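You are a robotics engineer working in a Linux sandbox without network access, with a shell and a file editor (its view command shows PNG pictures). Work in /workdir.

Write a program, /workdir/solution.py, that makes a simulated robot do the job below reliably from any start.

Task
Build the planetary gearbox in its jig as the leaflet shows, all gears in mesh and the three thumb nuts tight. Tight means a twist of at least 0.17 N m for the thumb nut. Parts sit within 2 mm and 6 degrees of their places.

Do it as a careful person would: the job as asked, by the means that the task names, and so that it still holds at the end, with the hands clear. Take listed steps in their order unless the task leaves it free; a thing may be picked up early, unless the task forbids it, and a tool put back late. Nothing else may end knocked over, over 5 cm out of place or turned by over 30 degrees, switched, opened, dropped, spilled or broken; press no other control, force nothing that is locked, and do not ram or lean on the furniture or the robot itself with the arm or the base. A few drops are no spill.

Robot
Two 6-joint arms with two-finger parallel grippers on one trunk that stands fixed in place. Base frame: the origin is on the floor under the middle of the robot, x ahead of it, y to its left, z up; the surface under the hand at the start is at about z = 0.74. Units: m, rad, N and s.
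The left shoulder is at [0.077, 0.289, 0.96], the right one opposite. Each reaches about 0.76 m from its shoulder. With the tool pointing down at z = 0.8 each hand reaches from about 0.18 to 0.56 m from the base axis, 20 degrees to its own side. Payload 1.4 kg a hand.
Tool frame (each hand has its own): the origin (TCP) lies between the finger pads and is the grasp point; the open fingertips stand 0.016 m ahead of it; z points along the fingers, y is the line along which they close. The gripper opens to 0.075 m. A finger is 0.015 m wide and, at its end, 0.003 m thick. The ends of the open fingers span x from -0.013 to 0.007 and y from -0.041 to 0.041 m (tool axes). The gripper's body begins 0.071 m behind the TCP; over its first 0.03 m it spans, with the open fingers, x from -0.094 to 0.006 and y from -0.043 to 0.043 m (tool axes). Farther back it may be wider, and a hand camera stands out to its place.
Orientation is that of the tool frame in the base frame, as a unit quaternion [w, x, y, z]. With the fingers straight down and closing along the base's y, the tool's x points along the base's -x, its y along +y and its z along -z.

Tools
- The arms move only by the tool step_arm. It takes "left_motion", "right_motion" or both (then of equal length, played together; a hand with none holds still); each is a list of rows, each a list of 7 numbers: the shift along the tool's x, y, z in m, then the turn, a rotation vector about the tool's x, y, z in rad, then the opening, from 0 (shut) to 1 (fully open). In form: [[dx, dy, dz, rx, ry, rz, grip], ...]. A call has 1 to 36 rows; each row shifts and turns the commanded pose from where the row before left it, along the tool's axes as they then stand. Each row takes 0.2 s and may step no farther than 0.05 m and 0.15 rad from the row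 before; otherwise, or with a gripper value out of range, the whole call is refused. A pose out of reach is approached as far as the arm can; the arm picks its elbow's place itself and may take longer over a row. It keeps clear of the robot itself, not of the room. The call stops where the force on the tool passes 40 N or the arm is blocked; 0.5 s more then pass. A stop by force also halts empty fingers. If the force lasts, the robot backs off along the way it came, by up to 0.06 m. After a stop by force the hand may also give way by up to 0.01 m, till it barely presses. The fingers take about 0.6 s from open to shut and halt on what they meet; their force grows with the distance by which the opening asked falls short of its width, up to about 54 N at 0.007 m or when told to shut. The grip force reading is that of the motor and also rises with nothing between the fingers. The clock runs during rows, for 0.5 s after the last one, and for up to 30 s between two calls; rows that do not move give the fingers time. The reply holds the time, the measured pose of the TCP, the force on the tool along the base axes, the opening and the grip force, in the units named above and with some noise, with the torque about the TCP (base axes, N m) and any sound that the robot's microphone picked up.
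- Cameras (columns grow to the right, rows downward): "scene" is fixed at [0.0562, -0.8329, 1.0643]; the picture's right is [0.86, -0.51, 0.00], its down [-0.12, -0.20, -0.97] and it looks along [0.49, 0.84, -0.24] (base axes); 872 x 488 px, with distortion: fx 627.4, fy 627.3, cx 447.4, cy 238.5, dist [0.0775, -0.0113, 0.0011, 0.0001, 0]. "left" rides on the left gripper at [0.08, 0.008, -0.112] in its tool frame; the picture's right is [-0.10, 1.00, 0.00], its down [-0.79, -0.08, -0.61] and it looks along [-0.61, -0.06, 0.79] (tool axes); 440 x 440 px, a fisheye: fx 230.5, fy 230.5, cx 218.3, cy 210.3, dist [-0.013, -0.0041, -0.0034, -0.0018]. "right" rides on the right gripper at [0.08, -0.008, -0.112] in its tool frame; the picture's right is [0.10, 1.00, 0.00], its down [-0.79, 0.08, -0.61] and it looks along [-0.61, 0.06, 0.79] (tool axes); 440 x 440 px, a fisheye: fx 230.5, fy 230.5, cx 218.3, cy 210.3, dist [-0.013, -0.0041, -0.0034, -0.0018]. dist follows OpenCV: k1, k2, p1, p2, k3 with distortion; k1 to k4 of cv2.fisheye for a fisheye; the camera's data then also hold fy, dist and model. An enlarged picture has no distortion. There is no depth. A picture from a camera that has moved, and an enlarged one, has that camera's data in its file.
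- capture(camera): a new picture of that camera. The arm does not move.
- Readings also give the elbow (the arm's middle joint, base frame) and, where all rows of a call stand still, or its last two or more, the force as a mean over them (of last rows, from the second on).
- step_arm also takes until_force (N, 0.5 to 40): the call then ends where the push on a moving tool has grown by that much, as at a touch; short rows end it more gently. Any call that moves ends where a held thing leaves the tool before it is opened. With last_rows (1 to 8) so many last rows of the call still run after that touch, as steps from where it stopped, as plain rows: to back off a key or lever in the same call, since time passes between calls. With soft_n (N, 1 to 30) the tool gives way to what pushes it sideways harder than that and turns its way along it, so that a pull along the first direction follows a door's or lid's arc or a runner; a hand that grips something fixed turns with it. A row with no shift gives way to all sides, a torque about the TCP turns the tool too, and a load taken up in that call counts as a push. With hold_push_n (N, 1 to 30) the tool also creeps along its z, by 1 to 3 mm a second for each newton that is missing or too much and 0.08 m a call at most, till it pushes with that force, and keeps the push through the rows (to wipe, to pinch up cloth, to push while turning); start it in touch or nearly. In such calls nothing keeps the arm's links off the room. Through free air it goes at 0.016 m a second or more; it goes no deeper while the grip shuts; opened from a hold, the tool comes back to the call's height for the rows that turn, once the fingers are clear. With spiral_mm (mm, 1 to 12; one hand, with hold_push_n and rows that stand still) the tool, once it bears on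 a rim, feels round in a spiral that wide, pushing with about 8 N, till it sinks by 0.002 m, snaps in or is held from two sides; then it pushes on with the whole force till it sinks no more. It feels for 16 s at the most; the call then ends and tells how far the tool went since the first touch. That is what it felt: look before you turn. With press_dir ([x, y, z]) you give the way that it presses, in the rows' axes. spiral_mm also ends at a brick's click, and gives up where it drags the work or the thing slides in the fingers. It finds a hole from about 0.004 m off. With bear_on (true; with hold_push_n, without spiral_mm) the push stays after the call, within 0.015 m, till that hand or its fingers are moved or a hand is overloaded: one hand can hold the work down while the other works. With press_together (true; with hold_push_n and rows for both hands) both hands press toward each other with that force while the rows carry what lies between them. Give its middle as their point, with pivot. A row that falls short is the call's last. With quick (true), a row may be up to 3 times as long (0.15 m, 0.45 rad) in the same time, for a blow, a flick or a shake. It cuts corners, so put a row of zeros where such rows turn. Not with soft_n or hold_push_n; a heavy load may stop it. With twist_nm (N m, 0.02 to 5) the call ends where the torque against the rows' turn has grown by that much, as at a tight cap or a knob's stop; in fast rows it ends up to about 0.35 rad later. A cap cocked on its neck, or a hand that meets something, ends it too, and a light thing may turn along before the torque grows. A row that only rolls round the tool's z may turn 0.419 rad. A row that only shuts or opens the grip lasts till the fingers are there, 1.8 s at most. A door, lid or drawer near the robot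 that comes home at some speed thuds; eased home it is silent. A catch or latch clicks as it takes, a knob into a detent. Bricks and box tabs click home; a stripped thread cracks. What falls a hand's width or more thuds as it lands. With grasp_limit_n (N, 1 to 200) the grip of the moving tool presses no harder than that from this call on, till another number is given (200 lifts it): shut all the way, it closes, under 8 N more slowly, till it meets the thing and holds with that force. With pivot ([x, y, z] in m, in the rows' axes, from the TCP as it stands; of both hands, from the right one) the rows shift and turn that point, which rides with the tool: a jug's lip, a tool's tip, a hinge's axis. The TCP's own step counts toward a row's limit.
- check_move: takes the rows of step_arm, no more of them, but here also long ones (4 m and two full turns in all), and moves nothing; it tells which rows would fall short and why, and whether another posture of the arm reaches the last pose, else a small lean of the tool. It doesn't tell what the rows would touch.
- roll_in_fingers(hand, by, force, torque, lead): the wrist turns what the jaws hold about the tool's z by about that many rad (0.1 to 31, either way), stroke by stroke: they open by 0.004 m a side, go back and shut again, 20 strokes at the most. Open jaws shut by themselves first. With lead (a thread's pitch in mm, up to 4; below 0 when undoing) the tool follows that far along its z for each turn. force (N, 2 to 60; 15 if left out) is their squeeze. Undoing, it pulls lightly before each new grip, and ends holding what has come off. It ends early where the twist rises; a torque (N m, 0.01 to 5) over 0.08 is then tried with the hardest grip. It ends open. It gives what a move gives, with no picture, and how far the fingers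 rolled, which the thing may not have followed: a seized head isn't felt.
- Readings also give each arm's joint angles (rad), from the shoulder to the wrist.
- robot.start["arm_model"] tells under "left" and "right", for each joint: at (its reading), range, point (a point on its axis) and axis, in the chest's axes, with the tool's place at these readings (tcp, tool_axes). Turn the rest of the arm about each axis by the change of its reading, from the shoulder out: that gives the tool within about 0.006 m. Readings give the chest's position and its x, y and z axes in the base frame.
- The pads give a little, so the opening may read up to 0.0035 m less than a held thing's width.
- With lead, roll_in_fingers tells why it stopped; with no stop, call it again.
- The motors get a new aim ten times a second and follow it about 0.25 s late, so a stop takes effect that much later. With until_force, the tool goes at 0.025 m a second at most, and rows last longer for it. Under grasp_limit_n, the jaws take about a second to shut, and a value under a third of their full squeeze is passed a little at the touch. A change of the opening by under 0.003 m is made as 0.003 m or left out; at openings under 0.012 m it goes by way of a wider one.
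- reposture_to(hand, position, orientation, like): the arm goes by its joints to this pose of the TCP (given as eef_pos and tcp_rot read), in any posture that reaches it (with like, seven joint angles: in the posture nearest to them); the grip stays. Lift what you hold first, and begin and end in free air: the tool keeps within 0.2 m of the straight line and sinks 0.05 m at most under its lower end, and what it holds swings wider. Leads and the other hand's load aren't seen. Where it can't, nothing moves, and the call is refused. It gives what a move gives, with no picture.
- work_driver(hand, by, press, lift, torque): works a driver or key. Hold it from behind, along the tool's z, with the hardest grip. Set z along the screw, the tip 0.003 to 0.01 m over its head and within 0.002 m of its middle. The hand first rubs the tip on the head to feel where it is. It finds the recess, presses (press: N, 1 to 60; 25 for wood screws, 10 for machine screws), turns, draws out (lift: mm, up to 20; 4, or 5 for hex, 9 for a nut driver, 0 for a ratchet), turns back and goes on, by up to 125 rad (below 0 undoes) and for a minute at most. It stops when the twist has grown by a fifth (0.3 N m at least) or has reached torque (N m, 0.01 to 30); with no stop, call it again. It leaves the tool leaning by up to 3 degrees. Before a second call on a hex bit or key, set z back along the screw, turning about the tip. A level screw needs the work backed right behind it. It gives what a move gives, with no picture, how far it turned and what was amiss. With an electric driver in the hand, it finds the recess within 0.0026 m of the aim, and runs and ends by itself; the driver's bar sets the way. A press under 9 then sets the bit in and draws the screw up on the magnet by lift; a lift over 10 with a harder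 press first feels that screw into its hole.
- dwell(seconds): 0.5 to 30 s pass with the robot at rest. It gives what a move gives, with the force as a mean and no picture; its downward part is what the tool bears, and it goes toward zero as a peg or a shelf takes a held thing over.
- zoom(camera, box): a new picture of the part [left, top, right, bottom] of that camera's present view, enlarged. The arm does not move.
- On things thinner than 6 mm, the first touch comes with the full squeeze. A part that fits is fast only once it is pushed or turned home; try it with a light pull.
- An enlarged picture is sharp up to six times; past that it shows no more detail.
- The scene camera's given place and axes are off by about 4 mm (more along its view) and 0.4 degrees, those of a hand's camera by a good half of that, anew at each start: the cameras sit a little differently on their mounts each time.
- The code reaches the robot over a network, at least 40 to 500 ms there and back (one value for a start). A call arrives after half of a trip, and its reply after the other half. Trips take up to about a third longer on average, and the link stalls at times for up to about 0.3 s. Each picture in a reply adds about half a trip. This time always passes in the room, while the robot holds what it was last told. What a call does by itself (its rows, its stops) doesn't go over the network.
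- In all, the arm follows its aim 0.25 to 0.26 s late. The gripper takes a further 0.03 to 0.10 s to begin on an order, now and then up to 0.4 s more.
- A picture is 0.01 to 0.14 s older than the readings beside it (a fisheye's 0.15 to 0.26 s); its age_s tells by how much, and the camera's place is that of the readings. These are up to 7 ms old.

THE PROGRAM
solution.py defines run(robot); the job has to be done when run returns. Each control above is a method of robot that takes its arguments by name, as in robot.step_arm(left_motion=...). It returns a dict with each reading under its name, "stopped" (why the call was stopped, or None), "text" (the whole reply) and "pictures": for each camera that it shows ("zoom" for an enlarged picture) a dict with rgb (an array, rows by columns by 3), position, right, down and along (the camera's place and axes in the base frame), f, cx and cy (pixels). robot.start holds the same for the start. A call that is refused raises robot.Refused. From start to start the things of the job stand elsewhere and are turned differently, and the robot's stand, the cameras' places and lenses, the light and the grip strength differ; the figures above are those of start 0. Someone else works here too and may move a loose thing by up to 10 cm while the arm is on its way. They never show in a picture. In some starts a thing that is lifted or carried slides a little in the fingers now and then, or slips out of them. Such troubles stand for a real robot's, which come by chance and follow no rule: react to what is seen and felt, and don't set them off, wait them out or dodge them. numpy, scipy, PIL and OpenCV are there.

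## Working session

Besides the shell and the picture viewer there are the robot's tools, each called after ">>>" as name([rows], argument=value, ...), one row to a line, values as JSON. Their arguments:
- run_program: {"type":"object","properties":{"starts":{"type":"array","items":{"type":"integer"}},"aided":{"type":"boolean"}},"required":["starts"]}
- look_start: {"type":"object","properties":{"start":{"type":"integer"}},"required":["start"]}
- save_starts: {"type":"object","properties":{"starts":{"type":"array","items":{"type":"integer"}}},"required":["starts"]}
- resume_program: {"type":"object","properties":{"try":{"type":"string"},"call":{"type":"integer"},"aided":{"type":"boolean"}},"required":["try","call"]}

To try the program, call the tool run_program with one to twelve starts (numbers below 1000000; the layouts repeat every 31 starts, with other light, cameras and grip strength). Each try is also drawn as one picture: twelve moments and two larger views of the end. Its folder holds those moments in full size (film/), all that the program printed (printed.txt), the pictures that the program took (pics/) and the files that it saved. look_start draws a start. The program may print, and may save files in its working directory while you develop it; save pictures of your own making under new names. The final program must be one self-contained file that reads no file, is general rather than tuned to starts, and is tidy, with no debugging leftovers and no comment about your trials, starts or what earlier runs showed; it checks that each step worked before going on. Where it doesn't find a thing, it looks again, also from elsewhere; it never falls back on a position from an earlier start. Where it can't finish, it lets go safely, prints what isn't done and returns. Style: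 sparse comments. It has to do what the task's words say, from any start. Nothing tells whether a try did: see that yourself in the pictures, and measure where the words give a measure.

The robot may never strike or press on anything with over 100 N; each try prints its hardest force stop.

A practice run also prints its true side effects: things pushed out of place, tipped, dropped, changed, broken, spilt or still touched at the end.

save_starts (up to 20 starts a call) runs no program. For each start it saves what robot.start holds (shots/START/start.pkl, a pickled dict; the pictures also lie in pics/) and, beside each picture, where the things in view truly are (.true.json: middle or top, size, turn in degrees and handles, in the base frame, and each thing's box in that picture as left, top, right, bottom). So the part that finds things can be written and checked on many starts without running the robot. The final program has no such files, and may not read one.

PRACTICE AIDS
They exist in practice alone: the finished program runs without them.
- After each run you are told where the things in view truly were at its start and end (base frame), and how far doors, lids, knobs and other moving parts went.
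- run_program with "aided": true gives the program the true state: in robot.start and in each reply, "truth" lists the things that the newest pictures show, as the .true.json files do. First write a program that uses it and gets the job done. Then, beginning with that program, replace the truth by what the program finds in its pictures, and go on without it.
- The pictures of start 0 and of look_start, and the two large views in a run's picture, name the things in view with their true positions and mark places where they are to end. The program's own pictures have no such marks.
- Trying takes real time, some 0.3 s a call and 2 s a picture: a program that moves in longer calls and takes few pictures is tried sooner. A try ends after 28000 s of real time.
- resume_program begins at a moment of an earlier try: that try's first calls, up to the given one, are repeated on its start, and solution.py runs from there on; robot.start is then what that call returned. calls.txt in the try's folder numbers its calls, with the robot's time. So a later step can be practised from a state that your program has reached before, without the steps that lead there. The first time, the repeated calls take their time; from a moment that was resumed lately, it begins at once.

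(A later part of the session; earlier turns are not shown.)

```bash
cd /workdir; cat src/i_handle.py src/k_nuts.py
```

```text
# ---------------------------------------------------------------- picking up and setting down

PICK_GAP, RELEASE_GAP = 10 * MM, 7 * MM
SQUEEZE = 45
EMPTY = 1.2 * MM      # the fingers hold nothing below this opening
FINGERTIP = np.array([4.5, 0, 16]) * MM


def nearest_twin(kind, T, like):
    """Of the poses that look the same as T, the one turned most like another."""
    twins = T @ kind.symmetries
    return twins[np.argmax(np.einsum('kij,ij->k', twins[:, :3, :3], like[:3, :3]))]


def tilt_cost(kind, Ts):
    """What speaks against letting go of a part at these poses; if it cannot stand, it had best lie on its side."""
    tilt = tilt_of(Ts)
    tilt = np.minimum(tilt, np.pi - tilt) if kind.flips else tilt
    return np.where(tilt < kind.steady, 4 * (tilt / kind.steady) ** 2, 12 + np.abs(tilt - 85 * DEG) / (10 * DEG))


def credible(view, kind, fits, expected, cover):
    """The first of the fits of which enough is in plain view: a little if it is as expected, else most of it."""
    for found in fits:
        shown, whole = (len(edge_samples(view, kind.mesh, found.T, c, 4.0)[0]) for c in (cover, view.hand))
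        if shown > (40 if alike(kind, found.T, expected, 0.006, 15 * DEG) else max(100, 0.6 * whole)):
            return found
    return Fit(expected)


class Handler(Scout):
    def __init__(self, robot):
        super().__init__(robot)
        self.mislaid, self.misses, self.laid_down, self.daring = None, [], [], 0.0

    def lose(self, part, where, around=0.0):
        """Forgets where a part is, and those around it, so that they are looked for again."""
        for arm in self.arms:
            arm.load = None if arm.load is part else arm.load
        lost = [part] + [p for p in self.loose if norm(p.middle - where) < around]
        self.loose, self.built = ([p for p in parts if p not in lost] for parts in (self.loose, self.built))
        self.mislaid = {p.kind for p in lost}, where
        raise Trouble('the %s is not where it was thought to be' % part.kind.name)

    def reach_costs(self, arm, Ts, widths, relief):
        """What speaks against closing the fingers at these poses."""
        cost = posture_cost(arm, Ts) + (arm is not self.busy)
        ok = np.isfinite(cost)
        room = relief.hand_clearance(Ts[ok], np.broadcast_to(widths, ok.shape)[ok] + PICK_GAP)
        cost[ok] += np.where(room > -self.daring, 1 / (1 + room.clip(0) / MM) - room.clip(max=0) / MM, np.inf)
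        for T in self.misses:
            cost[ok] += 3 * (norm(between(Ts[ok], T) / leeway(8, 20, 20)) < 1)
        return cost

    def check_load(self, arm, side=None):
        """Sees how the part sits in the fingers."""
        part, kind, mesh = arm.load, arm.load.kind, arm.load.mesh
        middle = apply(arm.pose @ arm.in_hand, mesh.middle)
        if arm.width < EMPTY:
            self.lose(part, middle)
        view = arm.look(middle, mesh.radius * 1.15 + 0.004)
        T, cover = view.tool @ arm.in_hand, self.hidden(view, arm, [part], base=True)
        starts = [T] + [S for _, S in slides(view, mesh, T, edge_maps(view, 3), 45, 3, cover, 2)]
        starts += [swivelled(T, view.tool[:3, 3], a * DEG) for a in (-6, 6) if kind is RING]
        best = credible(view, kind, match(view, kind, starts, cover), T, cover)
        if best.score < 0.4:
            view = arm.look(middle, mesh.radius * 1.4 + 0.01)
            starts = [best.T] + guesses(view, kind, middle, mesh.radius * 0.7, (0, 10))
            cover = self.hidden(view, arm, [part], base=True)
            best = credible(view, kind, match(view, kind, starts, cover), T, cover)
        if best.score > 0.3:
            arm.in_hand = inv(view.tool) @ nearest_twin(kind, self.placed(arm, view, side, part, best.T), T)

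    def placed(self, arm, view, side, part, T):
        """The pose of a part that the hand's camera shows at T, bettered by the other hand's view if there is one."""
        return ranged(view, side, part.mesh, T, self.hidden(side, arm, [part], base=True)) if side else T

    def pick(self, arm, part, hold, width):
        """Takes a part with the tool at the pose hold in its axes; False if it lies otherwise than planned."""
        kind, relief, T = part.kind, self.relief(), part.T @ hold
        arm.opening = min(width + PICK_GAP + 0.02, SPAN)
        self.travel(arm, raised(T, 0.026 + max(0, -relief.hand_clearance(T[None], arm.opening)[0] - 0.01)), relief)
        view = arm.look(part.middle, kind.mesh.radius * 1.2 + 0.008)
        found = self.identify(arm, view, kind, part.middle, kind.mesh.radius * 0.4 + 0.004, [part.T], part)
        if not found:
            self.lose(part, part.middle)
        expected, part.T = part.T, nearest_twin(kind, found.T, part.T)
        if kind is BEARING:
            part.T = part.T @ spin(-yaw_of(inv(expected) @ part.T))
        T, sunk = part.T @ hold, max(0.0, expected[2, 3] - part.T[2, 3])
        room = self.relief().hand_clearance(np.array([T, raised(T, sunk)]), width + PICK_GAP).max()
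        if not alike(kind, part.T, expected, 0.012, 12 * DEG) or arm.slack(T) < 0.02 or room < -1.5 * MM - self.daring:
            return False
        arm.opening = width + PICK_GAP
        arm.line(raised(T, 0.017))
        arm.settle(raised(T, 0.017), 1.8 * MM, 6 * MM)
        if arm.lower(T) < 3.5 * MM + self.daring:
            arm.settle(T, 2 * MM, 1.5 * MM, 1)
            arm.grip(0, SQUEEZE)
            if arm.width > EMPTY and not arm.stopped:
                self.loose.remove(part)
                arm.load, arm.in_hand, self.daring = part, inv(arm.pose) @ part.T, 0.0
                arm.line(raised(arm.goal, 0.024), 0.012, wait=False)
                return True
            arm.grip(width + PICK_GAP)
        arm.line(raised(T, 0.03))
        self.misses.append(T)
        self.lose(part, part.middle, 0.1)

    def release(self, arm):
        arm.load.T = arm.pose @ arm.in_hand
        arm.load = None
        arm.grip(arm.width + RELEASE_GAP + 2 * MM, wait=False)
        arm.line(raised(arm.goal, 0.032), 0.01)

    def push(self, points, drag=(0, 0, 0)):
        """Presses the shut fingertips on the highest of these points in the jig that a hand gets at."""
        R = pointing(np.arange(-180, 180, 15)[:, None] * DEG, np.arange(0, 57, 7) * DEG).reshape(-1, 3, 3)
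        Ts, relief, heights = pose(R, apply(self.jig, points)[:, None] - R @ FINGERTIP), self.relief(), points[:, 2:]
        costs = np.array([posture_cost(arm, Ts) for arm in self.arms]) + 12 * ramp(heights, heights.max(), heights.min() - MM)
        ok = np.isfinite(costs).any(0)
        costs[:, ok] -= relief.hand_clearance(raised(Ts[ok], 3 * MM), 0.0).clip(max=MM) / (0.5 * MM)
        which, spot, k = np.unravel_index(np.argmin(costs), costs.shape)
        if np.isinf(costs[which, spot, k]):
            raise Trouble('a part that sits askew is out of reach')
        arm = self.arms[which]
        arm.opening = 0.0
        self.travel(arm, raised(Ts[spot, k], 0.02), relief)
        self.locate(arm)
        T = pose(R[k], apply(self.jig, points[spot]) - R[k] @ FINGERTIP)
        arm.approach(raised(T, 3 * MM))
        arm.lower(raised(T, -8 * MM))
        arm.press(4 * MM)
        arm.line(shift(*drag) @ arm.goal, 0.002)
        arm.line(raised(T, 0.03), 0.01)

    def free_spots(self, radius, relief):
        """Level places with nothing on them, the handiest first."""
        flat = cv2.dilate(relief.heights, np.ones((int(radius / MM) * 2 + 1,) * 2)) - cv2.erode(self.ground, np.ones((int(radius / MM) * 2 - 19,) * 2))
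        grid = np.array(list(itertools.product(np.arange(-0.19, 0.13, 0.01), np.arange(-0.33, 0.331, 0.01), [0])))
        spots = apply(self.jig, grid[grid[:, 0] > radius + TABLE_EDGE])
        spots = spots[flat[Relief.cells(spots)] < 1 * MM]
        spots[:, 2] = self.ground[Relief.cells(spots)]
        chosen = []
        for spot in sorted(spots, key=lambda p: norm((p - (0.43, 0, BOARD)) * (1, 0.3, 5))):
            if len(chosen) < 14 and all(norm(spot - other) > 0.04 for other in chosen):
                chosen.append(spot)
        return np.array(chosen).reshape(-1, 3)

    def set_down(self, arm, bother=lambda part: 0):
        """Puts the load on a free spot, as upright as the hand can get it, and so that it is the least bother later."""
        part, kind, relief = arm.load, arm.load.kind, self.relief()
        self.cross(arm, raised(arm.goal, max(0.0, 0.012 - self.clear(arm, arm.goal[None], relief)[0])), relief)
        self.check_load(arm)
        spots = self.free_spots(kind.mesh.radius + 0.018, relief)
        spots = spots if len(spots) else self.free_spots(kind.mesh.radius * 0.8 + 0.004, relief)
        headings, pitches = np.meshgrid(np.arange(-180, 180, 20) * DEG, np.arange(-55, 66, 4) * DEG)
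        R = pointing(headings.ravel(), pitches.ravel()) @ arm.in_hand[:3, :3]
        centred = -R @ kind.mesh.middle
        centred[:, 2] = 0.5 * MM - (kind.mesh.points @ R[:, 2].T).min(0)
        poses = pose(R, spots[:, None] + centred)
        Ts = poses @ inv(arm.in_hand)
        cost = 0.4 * posture_cost(arm, Ts) + tilt_cost(kind, poses) + 3 * norm(spots - arm.pose[:3, 3])[:, None] + 0.1 * np.arange(len(spots))[:, None]
        best = np.flatnonzero(np.isfinite(cost))
        best = best[np.argsort(cost.ravel()[best])][:2500]
        poses, Ts = poses.reshape(-1, 4, 4)[best], Ts.reshape(-1, 4, 4)[best]
        drops = np.maximum(-1 * MM - relief.hand_clearance(Ts, arm.width + RELEASE_GAP + 2 * MM), 0)
        cost, tried = cost.ravel()[best] + drops / (0.7 * MM), []
        for k in [k for k in np.argsort(cost) if drops[k] < 0.015][:1000]:
            rest = self.resting(kind, poses[k])
            if not any(alike(kind, rest, other, 0.07, 30 * DEG) for *_, other in tried):
                later = bother(Part(kind, rest)) + 8 * sum(alike(kind, rest, T, 0.03, 25 * DEG) for T in self.laid_down)
                tried.append((later + 0.5 * cost[k], k, rest))
                if not later or len(tried) == 14:
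                    break
        if not tried:
            raise Trouble('there is no room to set the %s down' % kind.name)
        k = min(tried, key=lambda t: t[0])[1]
        self.travel(arm, raised(Ts[k], drops[k] + 0.012), relief)
        self.check_load(arm)
        planned, actual = (apply(P, kind.mesh.points)[:, 2].min() for P in (poses[k], Ts[k] @ arm.in_hand))
        for _ in range(2):
            if arm.lower(raised(Ts[k], planned - actual + drops[k] - 3 * MM), 4) < 6 * MM:
                break
        self.release(arm)
        rest = Part(kind, self.resting(kind, poses[k]))
        self.laid_down.append(rest.T)
        found = self.identify(arm, arm.look(rest.middle, kind.mesh.radius * 1.4 + 0.012), kind, rest.middle, kind.mesh.radius * 0.8, [rest.T])
        if not found:
            self.lose(part, rest.middle)
        self.loose.append(Part(kind, found.T))

    @staticmethod
    def resting(kind, T):
        """Where a part comes to lie that is let go of at T."""
        T, centre, step = kind.upward(T), kind.cloud.mean(0), 3 * DEG
        Rs = about(unit(np.cross(EZ, T[:3, 2]) + 1e-9 * EX), np.arange(61) * step - tilt_of(T)) @ T[:3, :3]
        heights, k = -((kind.mesh.points - centre) @ Rs[:, 2].T).min(0), round(tilt_of(T) / step)
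        for _ in range(8):
            k = max(k - 8, 0) + np.argmin(heights[max(k - 8, 0):k + 9])
        at = np.r_[apply(T, centre)[:2], apply(T, kind.mesh.points)[:, 2].min() + heights[k]]
        return pose(Rs[k], at - Rs[k] @ centre)

    def best_grasp(self, part, onward):
        """The cost, arm, part, hold and width of the best way to pick a part up, given each arm's costs of going on."""
        relief, grasps = self.relief(extra=[part]), grasps_of(part.kind)
        holds = part.kind.symmetries[:, None] @ grasps.T
        costs = np.array([self.reach_costs(arm, part.T @ holds, grasps.width, relief) + grasps.cost + later
                          for arm, later in zip(self.arms, onward)])
        which, twin, k = np.unravel_index(np.argmin(costs), costs.shape)
        return costs[which, twin, k], self.arms[which], part, holds[twin, k], grasps.width[k]

    def righting(self, part):
        """The best way to pick a part up in order to set it down upright."""
        turned_to = pose(pointing(0, np.arange(-36, 49, 4) * DEG))[:, None] @ inv(grasps_of(part.kind).T)
        return self.best_grasp(part, [tilt_cost(part.kind, turned_to).min(0)] * 2)

    def clutch(self, part):
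        """For a part that lies too awkwardly for a proper grasp: the best way to close the pads on it as a whole."""
        R = pointing(np.arange(-180, 180, 10)[:, None] * DEG, np.arange(-14, 57, 7) * DEG).reshape(-1, 3, 3)
        seen = apply(part.T, part.kind.cloud[::5]) @ R
        middles, widths = seen.mean(1) - 8 * MM * EZ, np.ceil(np.ptp(seen[..., 1], axis=1) / (2 * MM)) * 2 * MM
        middles[:, 1] = seen[..., 1].min(1) + widths / 2
        Ts, relief = pose(R, np.einsum('kij,kj->ki', R, middles)), self.relief()
        lifts = np.clip(0.5 * MM - relief.hand_clearance(Ts, widths + PICK_GAP), 0, 8 * MM)
        Ts[:, 2, 3] += lifts
        extra = np.where(widths + PICK_GAP < SPAN, lifts / (2 * MM) + widths / (8 * MM), np.inf)
        costs = np.array([self.reach_costs(arm, Ts, widths, relief) + extra for arm in self.arms])
        which, k = np.unravel_index(np.argmin(costs), costs.shape)
        return costs[which, k], self.arms[which], part, inv(part.T) @ Ts[k], widths[k]

    def rearrange(self, parts, way, *bother):
        """Picks one of the parts up in that way and sets it down better; False if none can be picked up."""
        cost, arm, *how = min(map(way, parts), key=lambda o: o[0])
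        if np.isfinite(cost) and self.pick(arm, *how):
            self.set_down(arm, *bother)
        return np.isfinite(cost)


# ---------------------------------------------------------------- the thumb nuts

NUT_SEAT, NUT_WIDTH, NUT_OPEN = 44.6 * MM, 23.4 * MM, 37 * MM
THREAD = 1 * MM / (2 * np.pi)
TWIST_STOP = 0.22      # N m: ends a fast stroke
TIGHT = 0.33           # N m as read, of which up to 0.1 is the joints' friction


def nut_hold(pitch):
    """The tool's pose in a nut's axes with the pads on its knob."""
    R = pointing(0, pitch)
    touch = pad_points() @ R.T
    lift = 4.2 * MM - touch[:, 2].min()
    return pose(R, (-touch[touch[:, 2] + lift < NUT.top, 0].mean(), 0, lift))


class Stroke:
    """A hand's way round a nut. The arm's errors change with its posture, so the nut's place is kept for several headings."""

    def __init__(self, arm, hold, first, last, place):
        self.arm, self.hold, self.first, self.last, self.middle = arm, hold, first, last, (first + last) / 2
        self.marks, self.places = np.linspace(last, first, 4), np.tile(place, (4, 1))

    @property
    def heading(self):
        return self.middle + wrap(yaw_of(self.arm.goal @ inv(self.hold)) - self.middle)

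    def axis(self, heading):
        return np.transpose([np.interp(heading, self.marks, values) for values in self.places.T])

    def tool(self, heading):
        return pose(about(EZ, heading), self.axis(heading)) @ self.hold

    def sweep(self, to, offset, **options):
        at = self.heading
        self.arm.follow(lambda s: self.arm.joints_for(offset(self.tool(at + (to - at) * s))), turn=0.145, **options)

    def turn(self, to, **options):
        """Turns the gripped nut, and keeps up the hand's push."""
        kept = inv(self.tool(self.heading)) @ self.arm.goal
        self.sweep(to, lambda T: T @ kept, ease=False, **options)

    def go_to(self, heading, height=0.0):
        """Turns the open hand, and waits for the arm to be still enough for a picture."""
        self.sweep(heading, lambda T: raised(T, height), wait=False)
        self.arm.pause(4)

    def tighten(self):
        """Turns the gripped nut in small steps until it is tight; False if it turns freely or the room runs out."""
        arm, twists = self.arm, []
        while len(twists) < 24 and self.heading > self.last + 2.5 * DEG:
            self.turn(self.heading - 2.5 * DEG)
            twists.append((arm.torque + np.cross(arm.pose[:3, 3] - self.axis(self.heading), arm.force))[2])
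            if min(twists[-2:]) > TIGHT - 0.04 and np.mean(twists[-2:]) > TIGHT and len(twists) > 1:
                return True
            if len(twists) > 5 and np.mean(twists[-3:]) < 0.11:
                break
        return False

    def let_go(self):
        self.arm.grip(NUT_OPEN, wait=False)
        self.arm.line(raised(self.arm.goal, 0.03), 0.012)


class Fitter(Builder):
    def __init__(self, robot):
        super().__init__(robot)
        self.due, self.strokes = [], 0

    def best_stroke(self, nut):
        """The arm and grasp that turn a nut farthest at a time."""
        relief, options = self.relief(nut), []
        seated = pose(p=apply(self.jig, np.r_[nut.T[:2, 3], NUT_SEAT]))
        for arm, pitch in itertools.product(self.arms, np.arange(7, 57, 7) * DEG):
            headings = np.arctan2(*(seated[:3, 3] - arm.shoulder)[1::-1]) + np.arange(-104, 105, 4) * DEG
            Ts = seated @ spin(headings) @ nut_hold(pitch)
            ok = (arm.slack(Ts) > 0.12) & (arm.slack(raised(Ts, 0.04)) > 0.04) & ~arm.stretched(Ts)
            ok &= [self.leaves_room(arm, T) for T in Ts]
            ok[ok] = relief.hand_clearance(Ts[ok], NUT_OPEN + 4 * MM) > 1 * MM
            for low, high in np.flatnonzero(np.diff(np.r_[0, ok, 0])).reshape(-1, 2):
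                first, last = headings[high - 1], headings[low]
                options.append((first - last - 1.5 * pitch + 0.2 * (arm is self.busy), arm, nut_hold(pitch), first, last))
        if not options:
            raise Trouble('a thumb nut is out of reach')
        return Stroke(*max(options, key=lambda o: o[0])[1:], (self.jig @ nut.T)[:3, 3])

    def gauge(self, arm, nut):
        """Sees how high a nut stands on its stud."""
        side = self.observe(arm)
        views = [arm.look(apply(self.jig, nut.middle), 0.022)] + [side] * bool(side)
        covers = [self.hidden(view, arm, [nut], base=True) for view in views]
        starts = [raised(self.jig @ nut.T, h * MM) @ spin(a * DEG) for h in (0.7, -0.7) for a in (0, 9, 17)]
        best = max((fit(views, nut.mesh, T, leeway(0.4, 1, 10, 1.5), (9, 5, 3), covers) for T in starts), key=lambda f: f.score)
        if best.score > 0.35:
            nut.T[2, 3] = np.clip((inv(self.jig) @ best.T)[2, 3], NUT_SEAT - 0.5 * MM, STUD_TOP - 3 * MM)
        return best.score > 0.35

    def grip_nut(self, stroke, nut, heading):
        """Closes the fingers on a nut on its stud, and tells how high it stands over its seat."""
        arm = stroke.arm
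        for _ in range(2):
            seen = self.gauge(arm, nut)
            if seen and norm((self.jig @ nut.T)[:3, 3] - stroke.axis(heading)) < 3 * MM:
                break
            arm.pause(2)
        if not (seen or self.locate(arm)):
            stroke.let_go()
            raise Trouble('the gearbox does not show in its jig')
        stroke.places += (self.jig @ nut.T)[:3, 3] - stroke.axis(heading)
        T, height = stroke.tool(heading), nut.T[2, 3] - NUT_SEAT
        arm.line(T, 0.008, ease=False, until_force=15)
        arm.settle(T, 0.8 * MM, 1.2 * MM)
        arm.settle(T, 2 * MM, 2.5 * MM)
        if norm(between(T, arm.pose)[:3]) < 3.5 * MM:
            arm.grip(0, SQUEEZE)
        if abs(arm.width - NUT_WIDTH) > 3 * MM:
            stroke.let_go()
            if height > 4.5 * MM and not seen:
                self.due = []
                self.lose(nut, stroke.axis(heading))
            raise Trouble('a thumb nut cannot be gripped')
        return height

    def screw(self, nut):
        """Runs a nut down stroke by stroke and tightens it."""
        stroke, down = self.best_stroke(nut), nut.T[2, 3] < NUT_SEAT + 1 * MM
        arm, start = stroke.arm, min(stroke.first, stroke.middle + 30 * DEG) if down else stroke.first
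        arm.opening = NUT_OPEN
        self.travel(arm, raised(stroke.tool(start), 0.018))
        for k in () if down else (2, 1, 0, 3):
            stroke.go_to(stroke.marks[k], 0.018)
            self.locate(arm)
            stroke.places[k] = (self.jig @ nut.T)[:3, 3]
        while self.strokes < 130:
            self.strokes += 1
            height = self.grip_nut(stroke, nut, start)
            if down and height < 2 * MM and stroke.tighten():
                return stroke.let_go()
            arm.press((4 if height > 5 * MM else 1.5) * MM)
            stroke.turn(stroke.last, twist_nm=TWIST_STOP)
            nut.T[2, 3] -= 0.8 * THREAD * (start - stroke.heading)
            down = bool(arm.stopped) and height < 2.5 * MM
            start = min(stroke.first, max(stroke.heading, stroke.middle) + 30 * DEG) if down else stroke.first
            arm.grip(NUT_OPEN, wait=False)
            arm.line(stroke.tool(stroke.heading), ease=False, wait=False)
            stroke.go_to(start)
        stroke.let_go()
        raise Defeat('a thumb nut does not get tight')

    def attempt(self, step, limit):
        """A nut's step is done once the nut is tight; after the last one, the others are tried again."""
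        if not self.due:
            if not super().attempt(step, limit):
                return False
            nuts = [p for p in self.built if p.kind is NUT] if step.kind is NUT else []
            self.due = nuts[::-1] if len(nuts) == KIT[NUT] else nuts[-1:]
        while self.due:
            self.regain_jig()
            self.screw(self.due[0])
            self.due.pop(0)
        return True


# ---------------------------------------------------------------- the job

def stand_back(fitter):
    """Puts down whatever is held and takes both hands away."""
    for arm in sorted(fitter.arms, key=lambda arm: arm is not fitter.busy):
        for _ in range(3):
            try:
                if arm.load:
                    fitter.set_down(arm)
                fitter.park(arm, arm.home)
            except (Trouble, ValueError) as trouble:
                print('While standing back: %s.' % trouble)


def run(robot):
    fitter, left = Fitter(robot), list(STEPS)
    try:
        for arm in fitter.arms:
            if not any(fitter.learn_arm(arm) for _ in range(3)):
                raise Defeat('the %s camera does not show the jig and the fingers well enough' % arm.name)
        fitter.survey(KIT)
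        while left:
            fitter.put_in(left[0])
            left.pop(0)
        print('The gearbox is built and its thumb nuts are tight.')
    except (Trouble, Defeat, ValueError) as trouble:
        print('Stopped: %s. Not done: %s.' % (trouble, ', '.join(step.kind.name for step in left)))
    stand_back(fitter)
```

```bash
cd /workdir; cat src/e_arm.py src/f_space.py
```

```text
# ---------------------------------------------------------------- arms

UPPER_ARM, FOREARM, ELBOW_BEND, WRIST = 0.264, 0.2523, 0.2403, 0.0739
HAND = np.array([0.044, 0, 0.1663])
LOWEST = np.array([-2.583, -1.536, 0.38, -1.536, 0.035, -2.059])
HIGHEST = np.array([3.019, 2.059, 2.85, 1.536, 3.107, 2.059])
# Expected size of an arm's errors: joint zeros, the place and turn of its foot, the turn of its camera.
ERRORS = np.r_[np.array([1.5, 1.5, 1.5, 3, 3, 3]) * DEG, leeway(2.5, 0.5, 0.1), np.full(3, 0.3 * DEG)]


class Arm:
    """Poses are true ones in the base frame; 'read' and 'aim' are in the terms of the motors."""

    def __init__(self, robot, name):
        self.robot, self.name, self.side = robot, name, 1 if name == 'right' else -1
        self.shoulder = np.array(robot.start['chest position']) + (0.06, -0.3 * self.side, 0)
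        self.home = pose(pointing(0, 0), (0.27, -0.44 * self.side, 1.0))
        self.errors, self.sightings, self.shots = np.zeros(len(ERRORS)), [], []
        self.take(robot.start)
        self.aim, self.opening, self.pending = self.read, self.width, []
        self.lens = robot.start['pictures'][name]
        self.given_mount = self.seat = inv(self.read) @ camera_pose(self.lens)
        self.load, self.in_hand = None, None

    def take(self, reply):
        w, x, y, z = reply[self.name + '_tcp_rot']
        self.read = pose(Rotation.from_quat([x, y, z, w]).as_matrix(), reply[self.name + '_eef_pos'])
        self.joints = np.delete(reply[self.name + '_joint angles'], 2)
        self.width = reply[self.name + '_width']
        self.force, self.torque = (np.array(reply[self.name + key]) for key in ('_wrist_force', '_ft_torque'))
        self.stopped = reply['stopped']

    def forward(self, q):
        q = np.moveaxis(q, -1, 0)
        lower, pitch = q[1] + q[2] - ELBOW_BEND, q[1] + q[2] + q[3]
        out = 0.02 + UPPER_ARM * np.sin(q[1]) + FOREARM * np.sin(lower) + WRIST * np.sin(pitch)
        up = UPPER_ARM * np.cos(q[1]) + FOREARM * np.cos(lower) + WRIST * np.cos(pitch)
        wrist = np.concatenate([polar(out, self.side * q[0]), up[..., None]], -1)
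        R = (about(EZ, self.side * q[0]) @ about(EY, pitch) @ about(EX, self.side * (q[4] - np.pi / 2))
             @ about(EZ, self.side * q[5]))
        return pose(R, self.shoulder + wrist + R @ HAND)

    def inverse(self, T, straightest=0.0):
        wrist = T[..., :3, 3] - T[..., :3, :3] @ HAND - self.shoulder
        heading = np.arctan2(wrist[..., 1], wrist[..., 0])
        M = about(EZ, -heading) @ T[..., :3, :3]
        pitch = np.arctan2(M[..., 0, 2], M[..., 2, 2]) % (2 * np.pi)
        out, up = norm(wrist[..., :2]) - 0.02 - WRIST * np.sin(pitch), wrist[..., 2] - WRIST * np.cos(pitch)
        fold = np.arccos(np.clip((out ** 2 + up ** 2 - UPPER_ARM ** 2 - FOREARM ** 2) / (2 * UPPER_ARM * FOREARM), -1, 1))
        fold = np.maximum(fold, straightest - ELBOW_BEND)
        lean = np.arctan2(out, up) - np.arctan2(FOREARM * np.sin(fold), UPPER_ARM + FOREARM * np.cos(fold))
        return np.stack([self.side * heading, lean, fold + ELBOW_BEND, pitch - lean - fold - ELBOW_BEND,
                         np.pi / 2 - self.side * np.arcsin(np.clip(M[..., 1, 2], -1, 1)),
                         self.side * np.arctan2(M[..., 1, 0], M[..., 1, 1])], -1)

    def foot(self, errors):
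        return moved(pose(p=self.shoulder), errors[6:12]) @ pose(p=-self.shoulder)

    def true_pose(self, q, errors=None):
        errors = self.errors if errors is None else errors
        return self.foot(errors) @ self.forward(q + errors[:6])

    def joints_for(self, T):
        q = self.inverse(inv(self.foot(self.errors)) @ T, LOWEST[2] + self.errors[2])
        return np.clip(q - self.errors[:6], LOWEST, HIGHEST)

    def slack(self, T):
        """How far the joints stay from their limits at these poses; zero is out of reach."""
        q = self.joints_for(T)
        return np.minimum(q - LOWEST, HIGHEST - q).min(-1)

    def stretched(self, T):
        """Whether the elbow is so straight just over these poses that the arm strays from its aim."""
        return self.joints_for(raised(T, 0.025))[..., 2] < 46 * DEG

    @property
    def pose(self):
        return self.true_pose(self.joints) @ inv(self.forward(self.joints)) @ self.read

    @property
    def mount(self):
        return pose(rot(self.errors[12:])) @ self.seat

    # motion

    def play(self, aims, wait=True, **options):
        """Sends rows that lead through these poses; without wait they are kept for the next call."""
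        for aim in aims:
            self.pending.append((self.aim, aim, self.opening))
            self.aim = aim
        while wait and self.pending:
            starts, ends, openings = map(np.array, zip(*self.pending[:36]))
            del self.pending[:36]
            steps = inv(starts) @ ends
            rows = np.c_[steps[:, :3, 3], rotvec(steps[:, :3, :3]), np.clip(openings / SPAN, 0, 1)]
            try:
                self.take(self.robot.step_arm(**{self.name + '_motion': rows.tolist()}, **options))
            except self.robot.Refused as refusal:
                self.aim, self.pending = starts[0], []
                raise Trouble('a move was refused: %s' % refusal)
            if self.stopped:
                way = np.concatenate([moved(starts, between(starts, ends) * s) for s in np.linspace(0, 1, 11)])
                self.aim, self.pending = way[np.argmin(norm(between(way, self.read) / leeway(10, 5, 5)))], []
                self.resync(norm(between(self.aim, self.read) / leeway(3, 2, 2)) > 1)

    def pause(self, rows):
        self.play([self.aim] * rows)

    def resync(self, share):
        """Takes the command to be nearer to the reading, so that the next move makes up for the difference."""
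        self.aim = moved(self.aim, between(self.aim, self.read) * share)

    def follow(self, path, pace=0.03, turn=0.13, ease=True, wait=True, **options):
        """Runs along the joint angles given as a function of 0..1, at so many m and rad a row."""
        dense = self.forward(path(np.linspace(0, 1, 41)))
        steps = between(dense[:-1], dense[1:])
        lead = between(dense[0], self.aim)
        need = max(norm(steps[:, :3]).max() * 40 / pace, norm(steps[:, 3:]).max() * 40 / turn)
        need += max(norm(lead[:3]) / pace, norm(lead[3:]) / turn)
        speed = np.r_[0.5, np.ones(int(need)), 0.5, [0.15, 0] * wait] if ease else np.ones(int(need) + 1)
        s = np.cumsum(speed) / speed.sum()
        self.play(moved(self.forward(path(s)), np.outer(1 - s, lead)), wait, **options)

    @property
    def goal(self):
        return self.true_pose(self.inverse(self.aim))

    def line(self, T, pace=0.02, **options):
        start = self.goal
        self.follow(lambda s: self.joints_for(moved(start, np.outer(s, between(start, T)))), pace, **options)

    def swing(self, T, **options):
        start, end = self.inverse(self.aim), self.joints_for(T)
        self.follow(lambda s: start + np.outer(s, end - start), 0.045, **options)

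    def press(self, depth):
        self.line(shift(*pressing(self.goal) * depth) @ self.goal, ease=False, wait=False)

    def orbit(self, centre, angle, **options):
        start = self.goal
        self.follow(lambda s: self.joints_for(swivelled(start, centre, angle * s)), **options)

    def settle(self, T, within, rise, tries=3):
        """Corrects for the soft joints until the tool is at T."""
        for _ in range(tries):
            off = between(T, self.pose)
            if norm(off[:2]) < within and abs(off[2]) < rise and norm(off[3:]) < 1 * DEG:
                return
            self.resync(0.6)
            self.line(T, ease=False)

    def approach(self, T):
        """Comes down by stages to just over T, so that the joints' friction acts as it will on the way on."""
        for height in (5 * MM, 2.5 * MM):
            self.line(raised(T, height), 0.004, ease=False)
            self.resync(0.6)
        self.line(raised(T, 1.5 * MM), ease=False)
        self.settle(raised(T, 1.5 * MM), 0.5 * MM, 1.2 * MM)

    def lower(self, T, push=7):
        """Goes down to T unless something is in the way, and tells how far above it the tool ends."""
        deeper = 0.0
        for _ in range(3):
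            self.line(raised(T, -deeper), 0.005, ease=False, until_force=push)
            height = self.pose[2, 3] - T[2, 3]
            if self.stopped or height < 1 * MM or self.force[2] > push:
                break
            deeper += min(height, 3 * MM)
        return height

    def grip(self, opening, squeeze=None, wait=True):
        self.opening = opening
        self.play([self.aim], wait, **({'grasp_limit_n': squeeze} if squeeze else {}))

    # pictures

    def look(self, point, radius):
        X = apply(inv(self.pose @ self.mount), np.asarray(point))
        angle = np.arctan2(norm(X[:2]), X[2])
        spot = (self.lens['cx'], self.lens['cy']) + unit(X[:2]) * self.lens['f'] * angle
        size = np.array(self.lens['rgb'].shape[1::-1])
        half = int(np.clip(self.lens['f'] * np.arctan(radius / norm(X)), size[0] / 12, size[0] * 0.36))
        spot = np.clip(np.round(spot), half, size - half)
        picture = self.robot.zoom(camera=self.name, box=[int(v) for v in (*(spot - half), *(spot + half))])['pictures']['zoom']
        tool = self.pose @ inv(self.read) @ self.read_at(picture)
        view = View(picture['rgb'], picture['f'], picture['cx'], picture['cy'], tool @ self.mount)
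        view.tool = tool
        view.hand = self.outline(view, tool)
        return view

    def read_at(self, picture):
        """The tool's reading at a picture: its camera's place, less what that is always off from the readings."""
        read = camera_pose(picture) @ inv(self.given_mount)
        self.shots.append(np.c_[read[:3, :3], np.eye(3), (read - self.read)[:3, 3]])
        rows = np.vstack(self.shots)
        return shift(*-rows[-3:, :6] @ np.linalg.lstsq(rows[:, :6], rows[:, 6], rcond=0.01)[0]) @ read

    def outline(self, view, T):
        """The depth of this hand in a view, drawn a little large."""
        hand = view.cover([(mesh, T) for mesh in (Mesh(finger_solids(self.width)), PALM, CAMERA_POD)])
        return cv2.erode(depth_of(hand), np.ones((7, 7)))

    def find_fingers(self, view):
        """Corrects the camera's place on the hand by the picture of the fingers."""
        fingers, free = Mesh(finger_solids(self.width)), leeway(3, 0.05, 0.05)
        cover = depth_of(view.cover([(PALM, view.tool)]))
        starts = slides(view, fingers, view.tool, edge_maps(view, 2), 30, 2, cover)
        best = max((fit([view], fingers, T, free, (12, 8, 5, 3), [cover]) for _, T in starts), key=lambda f: f.score)
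        if best.score > 0.4:
            self.seat = pose(p=-(inv(view.tool) @ best.T)[:3, 3]) @ self.seat
        return best.score > 0.4


def pressing(T):
    """The way to aim for a push straight down: a leaning tool gives way outward."""
    return -EZ - 0.9 * T[:3, 2] * (1, 1, 0)


def camera_pose(picture):
    axes = np.array([picture['right'], picture['down'], picture['along']]).T
    return pose(Rotation.from_matrix(axes).as_matrix(), picture['position'])


def calibrate(arms, jig):
    """Finds the arms' errors and the jig's place from all sightings of the jig."""
    n = len(ERRORS)

    def jig_at(x):
        return pose(about(EZ, x[-1]), (x[-3], x[-2], PLATE))

    def misses(x):
        rows = [x[:-3] / np.tile(ERRORS, len(arms))]
        for k, arm in enumerate(arms):
            if arm.sightings:
                errors = x[k * n:k * n + n]
                joints, seen = map(np.array, zip(*arm.sightings))
                found = arm.true_pose(joints, errors) @ pose(rot(errors[12:])) @ arm.seat @ seen
                miss = between(found, jig_at(x)) / leeway(0.7, 0.2, 0.2)
                rows.append((miss / (1 + (miss ** 2).mean(1, keepdims=True) / 9) ** 0.25).ravel())
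        return np.concatenate(rows)

    x = np.concatenate([arm.errors for arm in arms] + [jig[:2, 3], [yaw_of(jig)]])
    for _ in range(8):
        now = misses(x)
        slopes = np.array([(misses(x + d) - now) / 1e-6 for d in np.eye(len(x)) * 1e-6]).T
        step = np.linalg.lstsq(slopes, -now, rcond=None)[0]
        x += step
        if np.abs(step).max() < 2e-4:
            break
    for k, arm in enumerate(arms):
        arm.errors = x[k * n:k * n + n]
    return jig_at(x)


# ---------------------------------------------------------------- free space and grasps

def hand_points():
    """Points on the shut hand, which way each moves as it opens, and which belong to the fingertips."""
    fingers = Mesh(finger_solids(0.02))
    tips, rest = fingers.surface(2.2 * MM), fingers.surface(7 * MM)
    tips, rest = tips[tips[:, 2] > -6 * MM], rest[rest[:, 2] <= -6 * MM]
    body = np.vstack([PALM.surface(16 * MM), CAMERA_POD.surface(13 * MM)])
    sway = np.r_[np.sign(tips[:, 1]), np.sign(rest[:, 1]), np.zeros(len(body))][:, None] * EY / 2
    zone = np.repeat([0, 1, 2], [len(tips), len(rest), len(body)])
    return (np.vstack([tips, rest, body]) - sway * 0.02).astype(np.float32), sway.astype(np.float32), zone


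HAND_POINTS, HAND_SWAY, HAND_ZONE = hand_points()


def disc(radius):
    return cv2.getStructuringElement(cv2.MORPH_ELLIPSE, (2 * radius + 1,) * 2)


class Relief:
    """The height of everything on the table, in cells of 1 mm, grown for the tips, the fingers and the hand."""
    CORNER = np.array([0.0, -0.8], np.float32)

    def __init__(self, ground, clouds):
        self.heights = ground.copy()
        for points in clouds:
            np.maximum.at(self.heights, self.cells(points), points[:, 2].astype(np.float32))
        near = cv2.dilate(self.heights, disc(2))
        middle = cv2.dilate(near, disc(2))
        self.layers = np.stack([near + 0.7 * MM, middle + 2 * MM, cv2.dilate(middle, np.ones((13, 13))) + 6 * MM])

    @classmethod
    def cells(cls, points):
        index = ((points[..., :2] - cls.CORNER) / MM + 0.5).astype(int)
        return index[..., 0].clip(0, 999), index[..., 1].clip(0, 1599)

    def clearance(self, Ts, points, zones):
        """For each pose: how high the lowest of the points is above what lies under it."""
        found = []
        for chunk in np.array_split(Ts.astype(np.float32), len(Ts) // 150 + 1):
            P = points @ chunk[:, :3, :3].swapaxes(1, 2) + chunk[:, None, :3, 3]
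            found.append((P[..., 2] - self.layers[(zones, *self.cells(P))]).min(1))
        return np.concatenate(found)

    def hand_clearance(self, Ts, widths):
        widths, room = np.broadcast_to(widths, len(Ts)), np.zeros(len(Ts))
        for width in np.unique(widths):
            room[widths == width] = self.clearance(Ts[widths == width], HAND_POINTS + HAND_SWAY * np.float32(width), HAND_ZONE)
        return room


def pad_points():
    x, z = np.meshgrid(np.arange(-20, 6.6, 0.5), np.arange(0, 16.1, 0.5))
    on = (x >= np.interp(z, [f[0] for f in FINGER], [f[1] for f in FINGER])) & (np.hypot(x - 1.6, z - 16) < 14)
    return np.c_[x[on], 0 * x[on], z[on]] * MM


class Grasps:
    """All ways to hold a kind of part, short of its symmetries: the tool's poses in its axes, widths and costs."""

    def __init__(self, kind):
        pad, found = pad_points(), []
        corner = kind.cloud.min(0) - 4 * MM
        filled = np.zeros(((kind.cloud.max(0) - corner) / MM).astype(int) + 6, bool)
        filled[tuple(np.round((kind.cloud - corner) / MM).astype(int).T)] = True
        farthest = 91 if kind.flips else 175
        for grip, pitch in itertools.product(kind.grips, np.arange(-farthest, farthest + 1, 7) * DEG):
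            R, tall = pointing(grip.angle - 90 * DEG, pitch), grip.high - grip.low
            touch = pad @ R.T
            depths = {min(depth * MM, tall - 2 * MM) for depth in (12, 8, 5.5, 4)}
            depths = depths if tall > 7 * MM else {tall - 1.2 * MM, tall, tall + 2.5 * MM}
            if abs(pitch) < 65 * DEG:
                lifts = [grip.high - depth - touch[:, 2].min() for depth in depths]
            elif abs(pitch) > 115 * DEG:
                lifts = [grip.low + depth - touch[:, 2].max() for depth in depths]
            else:
                lifts = [(grip.low + grip.high) / 2 - touch[:, 2].mean()]
            for lift in lifts:
                on = (touch[:, 2] + lift < grip.high) & (touch[:, 2] + lift > grip.low)
                area = on.sum() / 4
                if area > 15:
                    T = pose(R, np.r_[grip.at - touch[on, :2].mean(0), lift])
                    P = np.vstack([apply(T, HAND_POINTS + HAND_SWAY * (grip.width + gap * MM)) for gap in (3.5, 10)])
                    index = np.round((P - corner) / MM).astype(int)
                    if not filled[tuple(index[((index >= 0) & (index < filled.shape)).all(1)].T)].any():
                        found.append((T, grip.width, grip.cost + 60 / area))
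        self.T, self.width, self.cost = map(np.array, zip(*found))
        alone = Relief(np.full((1000, 1600), -1, np.float32), [kind.cloud + 0.5 * EX])
        self.lifts_off = alone.hand_clearance(shift(0.5) @ self.T, self.width + 8 * MM) > 0


def grasps_of(kind):
    kind.grasps = kind.grasps or Grasps(kind)
    return kind.grasps


def lean_of(Ts):
    return np.pi - tilt_of(Ts)


def posture_cost(arm, Ts):
    """What speaks against working at these poses; inf where the arm cannot."""
    slack = np.minimum(arm.slack(Ts), arm.slack(raised(Ts, 0.06)))
    return np.where(slack > 0.08, 0.25 / np.maximum(slack, 0.08) + (lean_of(Ts) / (40 * DEG)) ** 2, np.inf)
```

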